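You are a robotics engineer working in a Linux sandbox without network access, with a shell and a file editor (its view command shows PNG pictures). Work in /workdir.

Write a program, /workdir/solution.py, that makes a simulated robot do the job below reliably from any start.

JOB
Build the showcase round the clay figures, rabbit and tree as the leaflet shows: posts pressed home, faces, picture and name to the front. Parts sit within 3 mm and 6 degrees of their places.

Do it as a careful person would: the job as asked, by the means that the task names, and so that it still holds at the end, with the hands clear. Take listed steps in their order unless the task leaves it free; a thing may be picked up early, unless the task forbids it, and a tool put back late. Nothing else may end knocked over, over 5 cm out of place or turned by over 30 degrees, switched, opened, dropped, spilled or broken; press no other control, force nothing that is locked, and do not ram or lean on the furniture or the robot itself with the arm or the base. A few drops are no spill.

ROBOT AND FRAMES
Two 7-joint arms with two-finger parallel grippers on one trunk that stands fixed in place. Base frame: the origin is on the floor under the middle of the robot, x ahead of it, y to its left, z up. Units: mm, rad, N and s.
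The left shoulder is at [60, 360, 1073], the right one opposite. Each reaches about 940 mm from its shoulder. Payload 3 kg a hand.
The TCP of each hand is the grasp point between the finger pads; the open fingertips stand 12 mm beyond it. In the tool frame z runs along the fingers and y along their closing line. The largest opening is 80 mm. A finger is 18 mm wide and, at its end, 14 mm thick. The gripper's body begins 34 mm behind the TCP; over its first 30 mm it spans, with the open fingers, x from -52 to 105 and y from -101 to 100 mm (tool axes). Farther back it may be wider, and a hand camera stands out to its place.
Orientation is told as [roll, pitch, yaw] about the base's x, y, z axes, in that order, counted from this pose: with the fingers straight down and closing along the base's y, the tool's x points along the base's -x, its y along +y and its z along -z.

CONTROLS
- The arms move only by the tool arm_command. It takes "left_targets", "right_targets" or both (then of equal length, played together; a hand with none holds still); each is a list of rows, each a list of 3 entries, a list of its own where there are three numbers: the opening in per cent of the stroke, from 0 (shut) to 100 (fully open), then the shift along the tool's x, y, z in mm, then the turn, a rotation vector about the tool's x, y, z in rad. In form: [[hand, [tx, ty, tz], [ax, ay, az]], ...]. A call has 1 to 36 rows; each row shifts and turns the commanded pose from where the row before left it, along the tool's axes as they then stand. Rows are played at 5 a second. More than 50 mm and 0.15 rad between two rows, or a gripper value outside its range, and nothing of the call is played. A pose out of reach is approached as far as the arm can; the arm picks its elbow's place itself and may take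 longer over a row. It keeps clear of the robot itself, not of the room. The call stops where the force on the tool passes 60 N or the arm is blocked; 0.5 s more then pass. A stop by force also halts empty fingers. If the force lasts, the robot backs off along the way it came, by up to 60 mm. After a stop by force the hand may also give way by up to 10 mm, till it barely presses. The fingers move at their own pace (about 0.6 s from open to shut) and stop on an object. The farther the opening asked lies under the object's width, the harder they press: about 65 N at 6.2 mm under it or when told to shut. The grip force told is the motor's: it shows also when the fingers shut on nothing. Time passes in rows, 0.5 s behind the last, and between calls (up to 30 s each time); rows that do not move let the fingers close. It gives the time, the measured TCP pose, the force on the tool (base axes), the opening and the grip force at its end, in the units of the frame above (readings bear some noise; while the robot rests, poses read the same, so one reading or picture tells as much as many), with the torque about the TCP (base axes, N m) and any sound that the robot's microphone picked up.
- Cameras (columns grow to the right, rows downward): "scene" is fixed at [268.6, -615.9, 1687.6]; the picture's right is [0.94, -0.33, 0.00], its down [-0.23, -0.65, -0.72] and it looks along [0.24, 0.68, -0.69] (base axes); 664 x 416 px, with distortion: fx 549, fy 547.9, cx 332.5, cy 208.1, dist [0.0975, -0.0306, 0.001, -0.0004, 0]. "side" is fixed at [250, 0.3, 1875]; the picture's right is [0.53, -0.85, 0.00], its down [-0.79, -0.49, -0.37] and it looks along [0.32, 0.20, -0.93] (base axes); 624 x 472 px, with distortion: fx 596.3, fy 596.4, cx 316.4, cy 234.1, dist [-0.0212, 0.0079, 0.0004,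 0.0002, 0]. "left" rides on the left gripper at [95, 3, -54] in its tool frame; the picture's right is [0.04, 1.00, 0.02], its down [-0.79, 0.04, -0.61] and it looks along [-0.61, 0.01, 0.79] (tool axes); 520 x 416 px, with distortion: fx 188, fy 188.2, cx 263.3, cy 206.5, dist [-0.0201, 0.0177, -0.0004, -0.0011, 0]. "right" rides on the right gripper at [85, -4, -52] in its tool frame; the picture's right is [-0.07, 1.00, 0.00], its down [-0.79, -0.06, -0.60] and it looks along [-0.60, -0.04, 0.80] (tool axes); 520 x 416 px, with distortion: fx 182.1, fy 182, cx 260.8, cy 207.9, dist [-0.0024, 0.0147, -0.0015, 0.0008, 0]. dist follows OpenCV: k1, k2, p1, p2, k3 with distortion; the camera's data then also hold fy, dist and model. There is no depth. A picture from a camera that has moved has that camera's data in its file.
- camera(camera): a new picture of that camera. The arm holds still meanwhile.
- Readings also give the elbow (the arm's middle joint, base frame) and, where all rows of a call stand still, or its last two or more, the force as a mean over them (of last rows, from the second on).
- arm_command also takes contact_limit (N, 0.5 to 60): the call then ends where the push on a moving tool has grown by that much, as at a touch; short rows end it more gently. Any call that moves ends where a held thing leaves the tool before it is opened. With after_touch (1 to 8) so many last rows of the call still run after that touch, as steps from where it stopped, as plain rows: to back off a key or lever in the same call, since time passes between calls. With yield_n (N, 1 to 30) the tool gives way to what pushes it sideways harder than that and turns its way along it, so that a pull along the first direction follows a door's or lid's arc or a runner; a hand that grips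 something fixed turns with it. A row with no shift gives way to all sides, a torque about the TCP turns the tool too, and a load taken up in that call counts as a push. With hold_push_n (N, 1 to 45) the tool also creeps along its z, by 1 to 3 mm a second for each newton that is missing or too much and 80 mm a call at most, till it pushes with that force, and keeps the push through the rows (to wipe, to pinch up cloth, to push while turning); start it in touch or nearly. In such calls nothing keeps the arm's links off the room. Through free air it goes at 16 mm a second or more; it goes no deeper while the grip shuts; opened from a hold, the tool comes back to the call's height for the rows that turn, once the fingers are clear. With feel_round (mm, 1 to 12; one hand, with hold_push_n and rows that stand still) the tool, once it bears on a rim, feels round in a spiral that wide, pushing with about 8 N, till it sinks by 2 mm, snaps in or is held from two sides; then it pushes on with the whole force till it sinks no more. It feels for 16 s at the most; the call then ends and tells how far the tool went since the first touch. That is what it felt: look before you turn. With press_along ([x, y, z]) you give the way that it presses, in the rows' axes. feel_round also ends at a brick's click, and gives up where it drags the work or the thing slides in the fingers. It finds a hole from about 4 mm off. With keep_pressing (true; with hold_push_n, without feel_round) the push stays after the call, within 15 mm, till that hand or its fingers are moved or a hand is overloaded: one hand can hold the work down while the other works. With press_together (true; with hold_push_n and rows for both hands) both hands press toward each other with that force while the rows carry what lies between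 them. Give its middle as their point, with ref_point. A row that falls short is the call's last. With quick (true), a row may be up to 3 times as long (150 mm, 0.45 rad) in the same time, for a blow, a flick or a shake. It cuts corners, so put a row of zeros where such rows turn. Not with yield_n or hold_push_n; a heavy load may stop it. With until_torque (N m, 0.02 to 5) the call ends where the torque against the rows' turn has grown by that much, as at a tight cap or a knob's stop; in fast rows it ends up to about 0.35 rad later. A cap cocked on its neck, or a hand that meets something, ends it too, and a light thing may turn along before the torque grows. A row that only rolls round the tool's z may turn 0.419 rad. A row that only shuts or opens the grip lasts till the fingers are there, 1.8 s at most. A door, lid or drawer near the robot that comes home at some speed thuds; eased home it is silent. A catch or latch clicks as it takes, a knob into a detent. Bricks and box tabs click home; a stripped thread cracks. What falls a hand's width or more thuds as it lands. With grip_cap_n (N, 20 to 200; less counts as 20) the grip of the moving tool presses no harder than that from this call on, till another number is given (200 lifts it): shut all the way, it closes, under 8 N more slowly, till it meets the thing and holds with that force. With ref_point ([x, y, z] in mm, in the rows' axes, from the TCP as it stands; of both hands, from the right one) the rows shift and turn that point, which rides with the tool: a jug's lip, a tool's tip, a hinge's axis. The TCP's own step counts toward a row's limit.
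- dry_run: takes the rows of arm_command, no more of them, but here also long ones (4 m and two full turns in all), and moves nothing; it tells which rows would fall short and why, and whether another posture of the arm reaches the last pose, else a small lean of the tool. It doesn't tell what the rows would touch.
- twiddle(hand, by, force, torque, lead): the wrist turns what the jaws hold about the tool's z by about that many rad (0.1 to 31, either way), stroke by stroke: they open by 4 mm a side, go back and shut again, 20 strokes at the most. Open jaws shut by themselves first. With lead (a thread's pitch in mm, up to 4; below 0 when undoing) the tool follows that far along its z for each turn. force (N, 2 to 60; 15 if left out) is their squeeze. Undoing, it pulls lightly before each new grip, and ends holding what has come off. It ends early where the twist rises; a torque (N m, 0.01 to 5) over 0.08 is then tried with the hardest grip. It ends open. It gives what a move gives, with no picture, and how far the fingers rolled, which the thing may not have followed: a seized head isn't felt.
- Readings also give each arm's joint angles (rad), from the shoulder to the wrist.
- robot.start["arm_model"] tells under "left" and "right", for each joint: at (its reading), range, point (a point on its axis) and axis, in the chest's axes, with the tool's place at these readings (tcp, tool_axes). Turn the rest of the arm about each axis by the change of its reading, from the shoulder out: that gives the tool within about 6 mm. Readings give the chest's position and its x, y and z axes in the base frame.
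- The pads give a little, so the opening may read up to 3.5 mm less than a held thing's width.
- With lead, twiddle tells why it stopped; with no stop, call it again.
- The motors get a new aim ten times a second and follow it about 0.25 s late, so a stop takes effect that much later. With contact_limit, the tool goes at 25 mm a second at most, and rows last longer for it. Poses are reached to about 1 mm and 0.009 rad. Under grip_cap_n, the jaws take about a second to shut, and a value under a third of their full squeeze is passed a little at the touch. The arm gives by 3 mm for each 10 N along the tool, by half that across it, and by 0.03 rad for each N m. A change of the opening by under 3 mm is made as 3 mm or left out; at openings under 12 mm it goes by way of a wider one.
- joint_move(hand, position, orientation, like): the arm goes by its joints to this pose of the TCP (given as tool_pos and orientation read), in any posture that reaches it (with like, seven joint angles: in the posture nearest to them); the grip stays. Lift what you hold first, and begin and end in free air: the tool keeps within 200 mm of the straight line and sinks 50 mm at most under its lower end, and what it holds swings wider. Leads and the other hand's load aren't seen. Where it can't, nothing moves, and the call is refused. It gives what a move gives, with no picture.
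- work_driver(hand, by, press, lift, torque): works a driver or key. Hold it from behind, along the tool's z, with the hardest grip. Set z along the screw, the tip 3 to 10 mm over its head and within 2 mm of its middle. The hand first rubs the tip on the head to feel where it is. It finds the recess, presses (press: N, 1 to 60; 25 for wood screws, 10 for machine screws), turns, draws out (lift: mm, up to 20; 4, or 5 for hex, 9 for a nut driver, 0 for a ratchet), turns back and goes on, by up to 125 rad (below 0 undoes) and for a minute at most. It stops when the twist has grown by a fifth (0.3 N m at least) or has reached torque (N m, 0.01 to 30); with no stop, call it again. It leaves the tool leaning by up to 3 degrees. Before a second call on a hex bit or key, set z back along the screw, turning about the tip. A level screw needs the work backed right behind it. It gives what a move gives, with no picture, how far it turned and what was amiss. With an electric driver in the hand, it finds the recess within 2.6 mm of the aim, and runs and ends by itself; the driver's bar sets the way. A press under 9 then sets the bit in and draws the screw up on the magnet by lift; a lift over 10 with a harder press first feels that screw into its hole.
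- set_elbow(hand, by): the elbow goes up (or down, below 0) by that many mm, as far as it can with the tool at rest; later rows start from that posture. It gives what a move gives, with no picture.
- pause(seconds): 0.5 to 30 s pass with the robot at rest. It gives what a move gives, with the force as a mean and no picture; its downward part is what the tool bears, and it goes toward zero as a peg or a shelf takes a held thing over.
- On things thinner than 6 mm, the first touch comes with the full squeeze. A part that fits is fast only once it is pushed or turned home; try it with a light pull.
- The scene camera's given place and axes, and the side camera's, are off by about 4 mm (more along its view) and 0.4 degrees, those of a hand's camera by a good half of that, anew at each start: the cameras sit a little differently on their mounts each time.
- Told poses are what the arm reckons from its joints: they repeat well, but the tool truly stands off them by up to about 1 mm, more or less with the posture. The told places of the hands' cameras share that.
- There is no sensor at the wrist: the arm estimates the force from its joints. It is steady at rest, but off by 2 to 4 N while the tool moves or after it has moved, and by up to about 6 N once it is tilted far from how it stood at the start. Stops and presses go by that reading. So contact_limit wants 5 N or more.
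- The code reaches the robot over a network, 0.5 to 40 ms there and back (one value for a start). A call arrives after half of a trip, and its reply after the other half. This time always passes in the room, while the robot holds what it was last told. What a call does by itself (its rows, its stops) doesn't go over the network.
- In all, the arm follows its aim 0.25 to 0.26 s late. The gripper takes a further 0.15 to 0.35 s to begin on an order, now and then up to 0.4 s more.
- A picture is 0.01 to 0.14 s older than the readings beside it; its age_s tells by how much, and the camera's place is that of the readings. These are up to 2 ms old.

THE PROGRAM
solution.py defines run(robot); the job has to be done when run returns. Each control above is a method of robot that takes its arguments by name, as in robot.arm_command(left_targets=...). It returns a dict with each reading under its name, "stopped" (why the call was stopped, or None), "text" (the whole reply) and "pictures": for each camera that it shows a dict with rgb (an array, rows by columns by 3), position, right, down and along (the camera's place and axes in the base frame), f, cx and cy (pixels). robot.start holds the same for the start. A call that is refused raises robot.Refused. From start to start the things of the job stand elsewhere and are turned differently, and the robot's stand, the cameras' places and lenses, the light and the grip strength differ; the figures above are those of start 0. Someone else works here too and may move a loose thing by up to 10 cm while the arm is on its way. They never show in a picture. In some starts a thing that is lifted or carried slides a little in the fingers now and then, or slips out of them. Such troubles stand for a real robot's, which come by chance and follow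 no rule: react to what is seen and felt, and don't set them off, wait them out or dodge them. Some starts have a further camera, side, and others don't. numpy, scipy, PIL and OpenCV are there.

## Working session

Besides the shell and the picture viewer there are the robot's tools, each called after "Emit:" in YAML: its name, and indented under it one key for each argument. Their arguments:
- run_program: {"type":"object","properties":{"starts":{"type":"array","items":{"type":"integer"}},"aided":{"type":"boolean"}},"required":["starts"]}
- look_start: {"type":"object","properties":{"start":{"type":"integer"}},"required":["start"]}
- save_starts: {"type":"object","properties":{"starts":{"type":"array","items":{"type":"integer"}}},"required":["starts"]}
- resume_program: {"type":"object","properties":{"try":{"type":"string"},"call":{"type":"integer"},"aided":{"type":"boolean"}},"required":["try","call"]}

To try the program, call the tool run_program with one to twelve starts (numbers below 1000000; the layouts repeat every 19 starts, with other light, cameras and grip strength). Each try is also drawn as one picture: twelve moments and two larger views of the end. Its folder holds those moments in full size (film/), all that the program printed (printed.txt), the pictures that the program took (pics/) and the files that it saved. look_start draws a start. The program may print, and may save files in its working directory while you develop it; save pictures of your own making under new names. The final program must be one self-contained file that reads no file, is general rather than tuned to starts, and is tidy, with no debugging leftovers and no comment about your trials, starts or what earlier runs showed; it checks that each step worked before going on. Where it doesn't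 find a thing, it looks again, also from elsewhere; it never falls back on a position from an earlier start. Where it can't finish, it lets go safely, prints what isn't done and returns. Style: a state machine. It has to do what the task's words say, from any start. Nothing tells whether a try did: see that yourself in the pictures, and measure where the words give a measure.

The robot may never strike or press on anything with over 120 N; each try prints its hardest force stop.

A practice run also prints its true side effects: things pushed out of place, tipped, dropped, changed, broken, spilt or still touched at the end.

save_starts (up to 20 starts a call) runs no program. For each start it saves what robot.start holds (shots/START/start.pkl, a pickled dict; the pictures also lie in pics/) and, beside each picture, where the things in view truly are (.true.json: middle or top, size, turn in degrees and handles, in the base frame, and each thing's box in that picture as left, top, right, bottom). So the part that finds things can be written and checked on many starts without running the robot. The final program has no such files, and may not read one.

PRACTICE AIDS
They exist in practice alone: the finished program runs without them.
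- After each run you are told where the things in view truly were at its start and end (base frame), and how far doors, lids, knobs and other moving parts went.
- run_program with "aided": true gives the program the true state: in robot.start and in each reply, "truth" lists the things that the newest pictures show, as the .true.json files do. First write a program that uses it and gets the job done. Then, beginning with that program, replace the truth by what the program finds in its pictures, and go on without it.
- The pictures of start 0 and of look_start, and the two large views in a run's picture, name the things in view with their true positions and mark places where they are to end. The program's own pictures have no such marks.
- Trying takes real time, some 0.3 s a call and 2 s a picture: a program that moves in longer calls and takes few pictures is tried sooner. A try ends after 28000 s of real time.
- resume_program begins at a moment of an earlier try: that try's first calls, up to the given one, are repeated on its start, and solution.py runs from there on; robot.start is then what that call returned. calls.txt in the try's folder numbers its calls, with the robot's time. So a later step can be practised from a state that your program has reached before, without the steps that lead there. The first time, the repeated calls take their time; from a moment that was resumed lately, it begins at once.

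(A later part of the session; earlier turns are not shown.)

```bash
cd /workdir && cat src/80_bench* src/90_job*
```

```text
# ---------------------------------------------------------------- moving and looking about the board

LOOKOUTS = {"left": [(-170, 20), (-60, -20), (-260, 60)], "right": [(190, 20), (60, -20), (260, 60)]}


class Bench:
    """Knows what stands where, and takes the working hand over it."""

    def __init__(self, robot, parts):
        self.arms = {side: Arm(robot, side) for side in ("right", "left")}
        self.arm = self.arms["right"]
        self.parts, self.plinth, self.stock = parts, Plinth(parts), list(STOCK)
        self.load, self.held = None, None

    def things(self, but=None):
        """The solids of all things whose place is known."""
        known = [thing for thing in [self.plinth, *self.parts] if thing.frame and thing not in (but, self.load)]
        return [solid for thing in known for solid in thing.solids(thing.frame)]

    def solids(self, but=None):
        return GROUND + KEEP_OFF + self.stock + self.things(but)

    def note(self, thing, frame):
        """Takes a thing's frame from the working hand's base frame; a rack's place that it fills is no longer a guess."""
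        thing.frame = self.arm.board.sees(frame)
        self.stock = [solid for solid in self.stock if np.linalg.norm(thing.frame.origin[:2] - solid[:2]) > 14]

    def rise_for(self, pose, margin, floor=0.0):
        """How far the hand has to rise from the pose till it and its load are over everything."""
        points = hand_points(max(self.arm.asked, self.arm.opening))
        if self.load:
            points = np.vstack([points, self.held.to_base(self.load.hull())])
        points = self.arm.board.to_local(frame_of(pose).to_base(points))
        tops = np.maximum(top_under(points, self.solids(), margin), floor)
        leaflet_gap = (points - LEAFLET_FOOT) @ LEAFLET_NORMAL
        return self.arm.board.scale * max(np.max(tops + margin - points[:, 2]),
                                          np.max(margin - leaflet_gap) / LEAFLET_NORMAL[2])

    def travel(self, pose, settle=2):
        """Goes straight up, across and straight down to the pose."""
        arm = self.arm
        floor = 90.0 if np.linalg.norm(pose[:2] - arm.aim[:2]) > 40 else 0.0
        way = np.linspace(arm.aim, pose, 20)
        height = max(step[2] + self.rise_for(step, 16, floor) for step in way) + (14 if self.load else 0)
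        ends = [arm.within_reach(at_height(end, max(height, end[2])), 3.0) for end in (arm.aim, pose)]
        arm.move(ends[0], ends[0], ends[1], ends[1], pose, settle=settle)

    def park(self):
        self.travel(self.arm.rest, settle=0)

    def use(self, arm):
        if arm is not self.arm:
            self.park()
            self.arm = arm

    def look_from(self, place, yaw):
        arm = self.arm
        arm.asked = STROKE
        pose = view_pose(arm, arm.board, place, yaw)
        pose[3] = np.clip(pose[3], arm.easy_yaw(pose) - 2.4, arm.easy_yaw(pose) + 2.4)
        self.travel(arm.within_reach(shifted(pose, max(self.rise_for(pose, 17), 0) * UP), 8.0))
        return arm.look()

    def overview(self, place):
        return [self.look_from((place[0] + aside, place[1], 200), 0.0) for aside in (-30, 30)]

    def close_shots(self, thing, frame):
        top = frame.to_base((0, 0, thing.height)) + 36 * UP
        return [self.look_from(top, self.arm.sign * yaw) for yaw in thing.sights]

    def confirm(self, thing, frame, shots):
        """Measures the thing near the frame; tells whether the shots show it there."""
        score, frame = thing.measure(self.arm.board.carry(frame), shots)
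        if score > thing.sure:
            self.note(thing, frame)
        return score > thing.sure

    def candidates(self, thing, shots, near):
        """Where the thing may be: where it was, then wherever the shots seem to show it."""
        if thing.frame and self.confirm(thing, thing.frame, shots):
            yield thing.frame
        yield from itertools.islice(thing.search(self.arm.board, shots, near, 165, self.things(thing)), 4)

    def find(self, part):
        """Looks for the part from each lookout in turn; the figures beside it are looked up with it."""
        others = [other for other in self.parts if isinstance(other, Figure) and not other.built and other is not part]
        for side in sorted(LOOKOUTS, key=lambda name: name != part.side):
            self.use(self.arms[side])
            for place in LOOKOUTS[side]:
                shots = self.overview(place)
                for other in others:
                    other.frame = next(self.candidates(other, shots, place), other.frame)
                for frame in self.candidates(part, shots, place):
                    part.frame = frame
                    close = self.close_shots(part, frame)
                    if self.confirm(part, frame, close):
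                        for other in others:
                            if other.frame and np.linalg.norm(other.frame.origin - frame.origin) < 120:
                                self.confirm(other, other.frame, close)
                        return
        raise Trouble(f"the {part.name} was not found")


# ---------------------------------------------------------------- the job

PECKS = [(0, 0)] + [(r * math.cos(a), r * math.sin(a)) for r, count in ((1.2, 4), (2.4, 8)) for a in turns(count)]
SETBACKS = 6


class Job:
    """The state machine. A state does one step, checks it and returns the next state."""

    def __init__(self, robot):
        self.robot, self.steps = robot, leaflet()
        self.bench = Bench(robot, sum(self.steps, []))
        self.part, self.plan, self.goal = None, None, None
        self.setbacks = 0

    def run(self):
        state = self.survey
        while state:
            try:
                state = state()
            except (Trouble, self.robot.Refused) as trouble:
                print(f"Setback: {trouble}")
                self.setbacks += 1
                state = self.recover if self.setbacks < SETBACKS + 4 else None
        missing = [part.name for part in self.bench.parts if not part.built]
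        print(f"Not done: {', '.join(missing)}" if missing else "The showcase is built.")

    def goal_pose(self, above=0.0):
        bench = self.bench
        return shifted(bench.arm.holding(bench.held, bench.plinth.frame.carry(self.goal)), above * UP)

    def in_hand(self):
        width = self.plan.grasp.width
        return -min(4.5, width / 2) < self.bench.arm.opening - width < 4.0

    def look_at_load(self):
        """Measures how the part sits in the fingers; gives the picture and how far the part has slid."""
        bench, part = self.bench, self.part
        if not self.in_hand():
            raise Trouble(f"the {part.name} slipped out of the fingers")
        shot, before = bench.arm.look(), bench.held
        frame = shot.tool.carry(part.measure_held(before, shot)[1])
        bench.held = shot.tool.sees(stood_up(frame) if tilt_of(frame) < part.sway else frame)
        slide = frame.to_base(self.plan.grasp.point) - shot.tool.origin
        return shot.without(frame.to_base(part.hull())), np.linalg.norm(slide)

    def set_in(self, pose, entry):
        """Lowers the part to the pose, trying a little aside where it lands on a rim; tells whether it got there."""
        part, arm = self.part, self.bench.arm
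        arm.heard = ""
        arm.move(at_height(pose, arm.aim[2]), step=10, settle=1)
        arm.feel(shifted(pose, (entry + 4) * UP))
        for aside in PECKS:
            aim = shifted(pose, arm.board.axes @ (*aside, 0))
            if any(aside):
                arm.move(shifted(arm.aim, 4 * UP), at_height(aim, arm.aim[2] + 4), step=10, settle=1)
            arm.feel(shifted(aim, -0.4 * part.push * UP), part.push, 2.0)
            if not self.in_hand():
                raise Trouble(f"the {part.name} slipped out of the fingers")
            if arm.pose[2] - pose[2] < min(part.give, 0.6 * entry) or "snap" in arm.heard:
                return True
        return False

    def let_go(self):
        arm = self.bench.arm
        arm.move(at_height(arm.aim, arm.pose[2]))
        arm.grip(max(arm.opening, self.plan.grasp.opening if self.plan else 0))
        self.bench.load = None
        arm.move(arm.within_reach(shifted(arm.aim, 60 * UP), 3.0), step=12)

    def survey(self):
        guesses = [(620, 20), (620, 250), (620, -200)]
        for arm in self.bench.arms.values():
            for each in self.bench.arms.values():
                each.move(at_height(each.aim, each.rest[2]), each.rest)
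            survey(arm, guesses)
            guesses.insert(0, arm.board.origin[:2])
            self.bench.arm = arm
        return self.next_part

    def next_part(self):
        self.part = next((part for step in self.steps for part in step if not part.built), None)
        return self.find if self.part else self.finish

    def find(self):
        self.bench.find(self.part)
        return self.choose

    def choose(self):
        bench, part = self.bench, self.part
        if part.at_home(bench.plinth.frame):
            part.built, self.setbacks = True, 0
            return self.next_part
        scale = bench.arm.board.scale
        arms = sorted(bench.arms.values(), key=lambda arm: arm is not bench.arm)
        grasps = [grasp for grasp in part.grasps(scale) if part.fits_hand(grasp, scale)]
        self.plan = choose_plan(arms, grasps, part.sources(), part.goals(bench.plinth.frame), bench.solids(part))
        if not self.plan:
            for step in self.steps:
                step.sort(key=lambda other: other is part)
            raise Trouble(f"there is no room to take the {part.name}")
        self.goal = bench.plinth.frame.sees(self.plan.goal)
        return self.approach

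    def approach(self):
        bench, part, (arm, grasp, source, _) = self.bench, self.part, self.plan
        bench.use(arm)
        pose = arm.holding(held_by(grasp, arm.board.scale), source)
        seen = arm.board.carry(part.frame)
        arm.asked = STROKE
        bench.travel(np.r_[seen.to_base(grasp.point) + (part.height - grasp.point[2] + 24) * UP, pose[3:]])
        if not isinstance(part, Pane):
            shot = arm.look()
            score, frame = part.measure(seen, [shot])
            if score < 0.6 * part.sure or np.any(np.abs((frame.origin - seen.origin) @ shot.tool.axes) > (8, 3, 8)):
                raise Trouble(f"the {part.name} has been moved")
        return self.grip

    def grip(self):
        bench, part, (arm, grasp, source, _) = self.bench, self.part, self.plan
        held = held_by(grasp, arm.board.scale)
        pose = arm.holding(held, source)
        arm.grip(grasp.opening)
        if arm.feel(at_height(arm.aim, pose[2])):
            raise Trouble(f"the fingers met something beside the {part.name}")
        arm.move(pose, step=4)
        arm.grip(0, part.squeeze)
        if not self.in_hand():
            raise Trouble(f"the fingers did not get the {part.name}")
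        bench.load, bench.held = part, held
        return self.lift

    def lift(self):
        arm = self.bench.arm
        if arm.feel(shifted(arm.aim, 40 * UP), 30):
            raise Trouble(f"the {self.part.name} is stuck")
        arm.move(arm.aim, settle=1)
        if self.look_at_load()[1] > 7:
            raise Trouble(f"the {self.part.name} has slid in the fingers")
        return self.carry

    def carry(self):
        self.bench.travel(self.goal_pose(self.part.entry * self.bench.arm.board.scale + 26))
        return self.align

    def align(self):
        bench = self.bench
        bench.confirm(bench.plinth, bench.plinth.frame, [self.look_at_load()[0]])
        return self.insert

    def insert(self):
        if not self.set_in(self.goal_pose(), self.part.entry * self.bench.arm.board.scale):
            raise Trouble(f"the {self.part.name} did not go in")
        return self.press if self.part.snaps else self.release

    def press(self):
        arm = self.bench.arm
        for force in (30, 42, 55):
            if "snap" not in arm.heard:
                arm.feel(shifted(arm.aim, -30 * UP), force, 2.0)
        return self.release

    def release(self):
        bench = self.bench
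        bench.note(self.part, stood_up(frame_of(bench.arm.pose).carry(bench.held)))
        self.let_go()
        return self.check

    def check(self):
        bench, part = self.bench, self.part
        shots = bench.close_shots(part, part.frame)
        if not bench.confirm(part, part.frame, shots):
            raise Trouble(f"the {part.name} is not where it was put")
        hull = bench.arm.board.carry(part.frame).to_base(part.hull())
        bench.confirm(bench.plinth, bench.plinth.frame, [shot.without(hull) for shot in shots])
        return self.choose

    def recover(self):
        """Takes a part that is still in the hand back to where it came from, and starts on it anew."""
        bench, arm = self.bench, self.bench.arm
        if not all(each.board for each in bench.arms.values()):
            return self.survey if self.setbacks < 3 else None
        if bench.load and self.in_hand():
            if self.setbacks <= SETBACKS:
                pose = arm.holding(bench.held, self.plan.source)
                bench.travel(shifted(pose, 40 * UP))
                self.set_in(pose, 11.0)
            else:
                arm.feel(at_height(arm.aim, arm.board.origin[2]))
        self.let_go()
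        return self.next_part if self.setbacks < SETBACKS else self.finish

    def finish(self):
        self.bench.park()


def run(robot):
    Job(robot).run()
```

```bash
cd /workdir; ls dev runs; cat dev/lax.py dev/trace.py dev/log.py dev/tr.sh dev/ed.py
```

```text
dev:
cal.pkl
cal2.pkl
cal3.pkl
calls.py
col.pkl
common.py
e1.py
e2.py
e3.py
e4.py
e5.py
e6.py
ed.py
fm.py
frames.py
lax.py
log.py
m1.py
m2.py
m3.py
m4.py
m5.py
m_doll.pkl
m_rabbit.pkl
m_tree.pkl
show.py
t1.py
t10.py
t11.py
t12.py
t13.py
t14.py
t15.py
t16.py
t17.py
t18.py
t19.py
t2.py
t3.py
t4.py
t5.py
t6.py
t7.py
t8.py
t9.py
tr.sh
trace.py
vlib.py
xlib.py
z.py

runs:
002_start0
004_start1
004_start10
004_start17
005_start12
005_start15
005_start16
005_start9
006_start16
006_start9
009_start10
009_start16
009_start9
010_start10
010_start15
011_start10
011_start15
012_start10
012_start15
013_start15
013_start9
014_start12
014_start15
014_start2
014_start9


# while thresholds are being set: go on even if the check does not see the part
_check = Job.check
def _lax_check(self):
    frame = self.part.frame
    try: return _check(self)
    except Trouble as e:
        print('lax:', e); self.part.frame = frame; return self.choose
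Job.check = _lax_check


# tracing of the job's states and measurements, with the truth beside them when aided
KEY = {'pink figure': 'pink clay', 'purple figure': 'purple clay', 'rabbit': 'clay rabbit', 'tree': 'clay tree', 'narrow pane': 'narrow clear', 'wide pane': 'wide clear'}
JOB = [None]
def _f(f): return '(%.1f %.1f %.1f) y%.1f t%.1f' % (*f.origin, np.degrees(f.yaw), np.degrees(tilt_of(f)))
def _true(thing, base):
    A = JOB[0].bench.arm
    for name, kw, r in LOG[::-1]:
        if name == 'camera':
            T = [t for t in r.get('truth') or [] if KEY.get(thing.name, thing.name) in t['name']]
            if not T: return ''
            t = min(T, key=lambda t: np.linalg.norm(np.array(t['centre'][:2]) - base.origin[:2]))
            c = A.board.to_local([*t['centre'][:2], t['foot_top_z'][0]])
            return ' | true (%.1f %.1f %.1f) y%.0f t%d' % (*c, np.degrees(wrap(np.radians(t['yaw']) - A.board.yaw)), t['tilt'])
    return ''
TRACE = open('trace.txt', 'w')
def _p(*a): print('#%d' % len(LOG), *a, file=TRACE, flush=True)
_print = print
def print(*a, **k):
    _print(*a, **k)
    if 'file' not in k: _print('#%d' % len(LOG), '!!', *a, file=TRACE, flush=True)
def _wrap_state(name):
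    old = getattr(Job, name)
    def state(self):
        JOB[0] = self; A = self.bench.arm
        NOTES.setdefault('states', []).append(dict(call=len(LOG), state=name, part=self.part and self.bench.parts.index(self.part), arm=A.side, held=_fr(self.bench.held), plinth=_fr(self.bench.plinth.frame),
            frames=[_fr(p.frame) for p in self.bench.parts], built=[p.built for p in self.bench.parts], stock=list(self.bench.stock), grasp=self.plan and tuple(self.plan.grasp), goal=_fr(self.goal)))
        _p(name.upper(), self.part.name if self.part and name == 'find' else '', 't=%.0f' % A.reply['time'] if name == 'find' else '')
        out = old(self); A = self.bench.arm
        if name == 'survey':
            for a in self.bench.arms.values(): _p('  ', a.side, a.board.origin, '%.2f %.4f' % (np.degrees(a.board.yaw), a.board.scale), a.fix * [1, 1, 1, 1e3, 1e3, 1e3])
        if name == 'choose' and out == self.approach:
            a, g, s, t = self.plan; H = held_by(g, a.board.scale); S = self.bench.solids(self.part); P = [a.holding(H, f) for f in (s, t)]
            _p('   plan', a.side, g.point, 'yaw %.0f pitch %.2f' % (np.degrees(g.yaw), g.pitch), 'goal', _f(t), 'room', np.array([clearance(a, p, g.opening, S) for p in P]), 'slack', np.array([a.slack(p) for p in P]).round(), 'twist', np.array([p[3] - a.easy_yaw(p) for p in P]))
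        if name in ('grip', 'lift', 'carry'): _p('   opening %.1f of %.1f force %.0f' % (A.opening, self.plan.grasp.width, A.reply[A.side + '_grip_force']))
        return out
    setattr(Job, name, state)
for _n, _v in list(vars(Job).items()):
    if callable(_v) and _v.__code__.co_argcount == 1 and _n not in ('run', 'in_hand', 'look_at_load', 'let_go'): _wrap_state(_n)
_DEPTH = [0]
def _wrap_measure(cls):
    old = cls.measure
    def measure(self, frame, shots):
        _DEPTH[0] += 1
        try: score, out = old(self, frame, shots)
        finally: _DEPTH[0] -= 1
        names = [f.name for f in traceback.extract_stack()[:-1]]
        if not _DEPTH[0] and 'search' not in names:
            B = JOB[0].bench.arm.board
            extra = ' front %.2f' % self.frontness(out, shots) if isinstance(self, (Backdrop, Plate)) else ''
            if isinstance(self, Pane): extra += ' blue %.2f' % self.blueness(out, shots)
            _p('   measure', self.name, len(shots), 's%.2f' % score, _f(B.sees(out)), 'd%.1f' % np.linalg.norm(out.origin - frame.origin) + extra + _true(self, out))
        return score, out
    cls.measure = measure
def _wrap_held(cls):
    old = cls.measure_held
    def measure_held(self, held, *a):
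        score, out = old(self, held, *a); A = JOB[0].bench.arm; d = out.carry(held.inverse()); F = frame_of(A.pose).carry(out)
        _p('   held', self.name, 's%.2f' % score, 'shift', d.origin, 'turn', np.degrees(cv2.Rodrigues(d.axes)[0].ravel()), _f(A.board.sees(F)) + _true(self, F))
        return score, out
    cls.measure_held = measure_held
def _all(c): return [c] + [x for s in c.__subclasses__() for x in _all(s)]
for _c in _all(Thing):
    if 'measure' in vars(_c): _wrap_measure(_c)
    if 'measure_held' in vars(_c): _wrap_held(_c)
_search = Thing.search
def _logged_search(self, board, shots, *a):
    t0 = time.process_time()
    for f in _search(self, board, shots, *a):
        _p('   search', self.name, 's%.2f' % self.score(board.carry(f), shots)[0], _f(f), 'cpu %.1f' % (time.process_time() - t0) + _true(self, board.carry(f)))
        yield f
Thing.search = _logged_search
_play = Arm.play
def _logged_play(self, path, **options):
    out = _play(self, path, **options); J = JOB[0]
    if out or self.reply.get('heard') or ('contact_limit' in options and J.bench.load and path[-1][2] < path[0][2]):
        h = 'h%.2f' % (self.pose[2] - J.goal_pose()[2]) if J.bench.load else ''
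        _p('     play', options.get('contact_limit'), h, self.board.to_local(self.pose[:3]) if self.board else '', 'F', self.force, 'g', self.opening, self.reply.get('heard') or '', (out or '')[:17 if 'as much as was asked' in (out or '') else 200])
    return out
Arm.play = _logged_play


import pickle, traceback, sys, time
np.set_printoptions(precision=2, suppress=True, linewidth=200)
LOG, SHOTS, NOTES = [], [], {}
class Logged:
    def __init__(s, robot):
        s._r = robot; s.start = robot.start; s.Refused = robot.Refused
    def __getattr__(s, name):
        def call(**kw):
            r = getattr(s._r, name)(**kw); LOG.append((name, kw, dict(r))); return r
        return call
def _fr(f): return None if f is None else (f.origin.copy(), f.axes.copy(), f.scale)
_look = Arm.look
def _logged_look(self, tag=None):
    shot = _look(self)
    names = [f.name for f in traceback.extract_stack()[:-1]]
    SHOTS.append(dict(call=len(LOG) - 1, side=self.side, tag=tag or '/'.join(names[-4:]), fix=self.fix.copy(), tool=_fr(shot.tool), opening=shot.opening,
                      free=np.packbits(shot.free), board=_fr(getattr(self, 'board', None)), plinth=_fr(getattr(self, 'plinth', None)), pose=self.pose.copy()))
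    return shot
Arm.look = _logged_look
_run = run
def run(robot):
    t0 = time.process_time()
    try:
        _run(Logged(robot))
    except Exception:
        traceback.print_exc(file=sys.stdout)
    finally:
        print('cpu %.0f calls %d shots %d' % (time.process_time() - t0, len(LOG), len(SHOTS)))
        pickle.dump(dict(start=dict(robot.start), log=LOG, shots=SHOTS, notes=NOTES), open('log.pkl', 'wb'))
#!/bin/bash
# tr.sh START FROM TO [grep -v pattern]
d=$(ls -d /workdir/runs/*_start$1 | tail -1); [ -d /workdir/runs/$1 ] && d=/workdir/runs/$1
awk -v a=$2 -v b=$3 '{n=substr($1,2)+0; if(n>=a&&n<=b) print}' $d/trace.txt | grep -v -E "^#[0-9]+ (CHOOSE|NEXT_PART|CARRY|INSERT|RELEASE|GRIP|LIFT|ALIGN|APPROACH|CHECK|PRESS)|${4:-xxxx}" | sed -e 's/  */ /g' -e 's/stopped in row/stop/' | cut -c1-150
def sub(f,a,b,n=1):
    s=open(f).read(); assert a in s,(f,a); open(f,'w').write(s.replace(a,b,n))
def between(f,a,b,new):
    s=open(f).read(); i=s.index(a); j=s.index(b,i) if b else len(s); open(f,'w').write(s[:i]+new+s[j:])
import glob
V,A,PL,SU,PN,FI,PA,BE,JO=[sorted(glob.glob(f'/workdir/src/{n}_*.py'))[0] for n in (10,20,30,40,50,60,70,80,90)]
```

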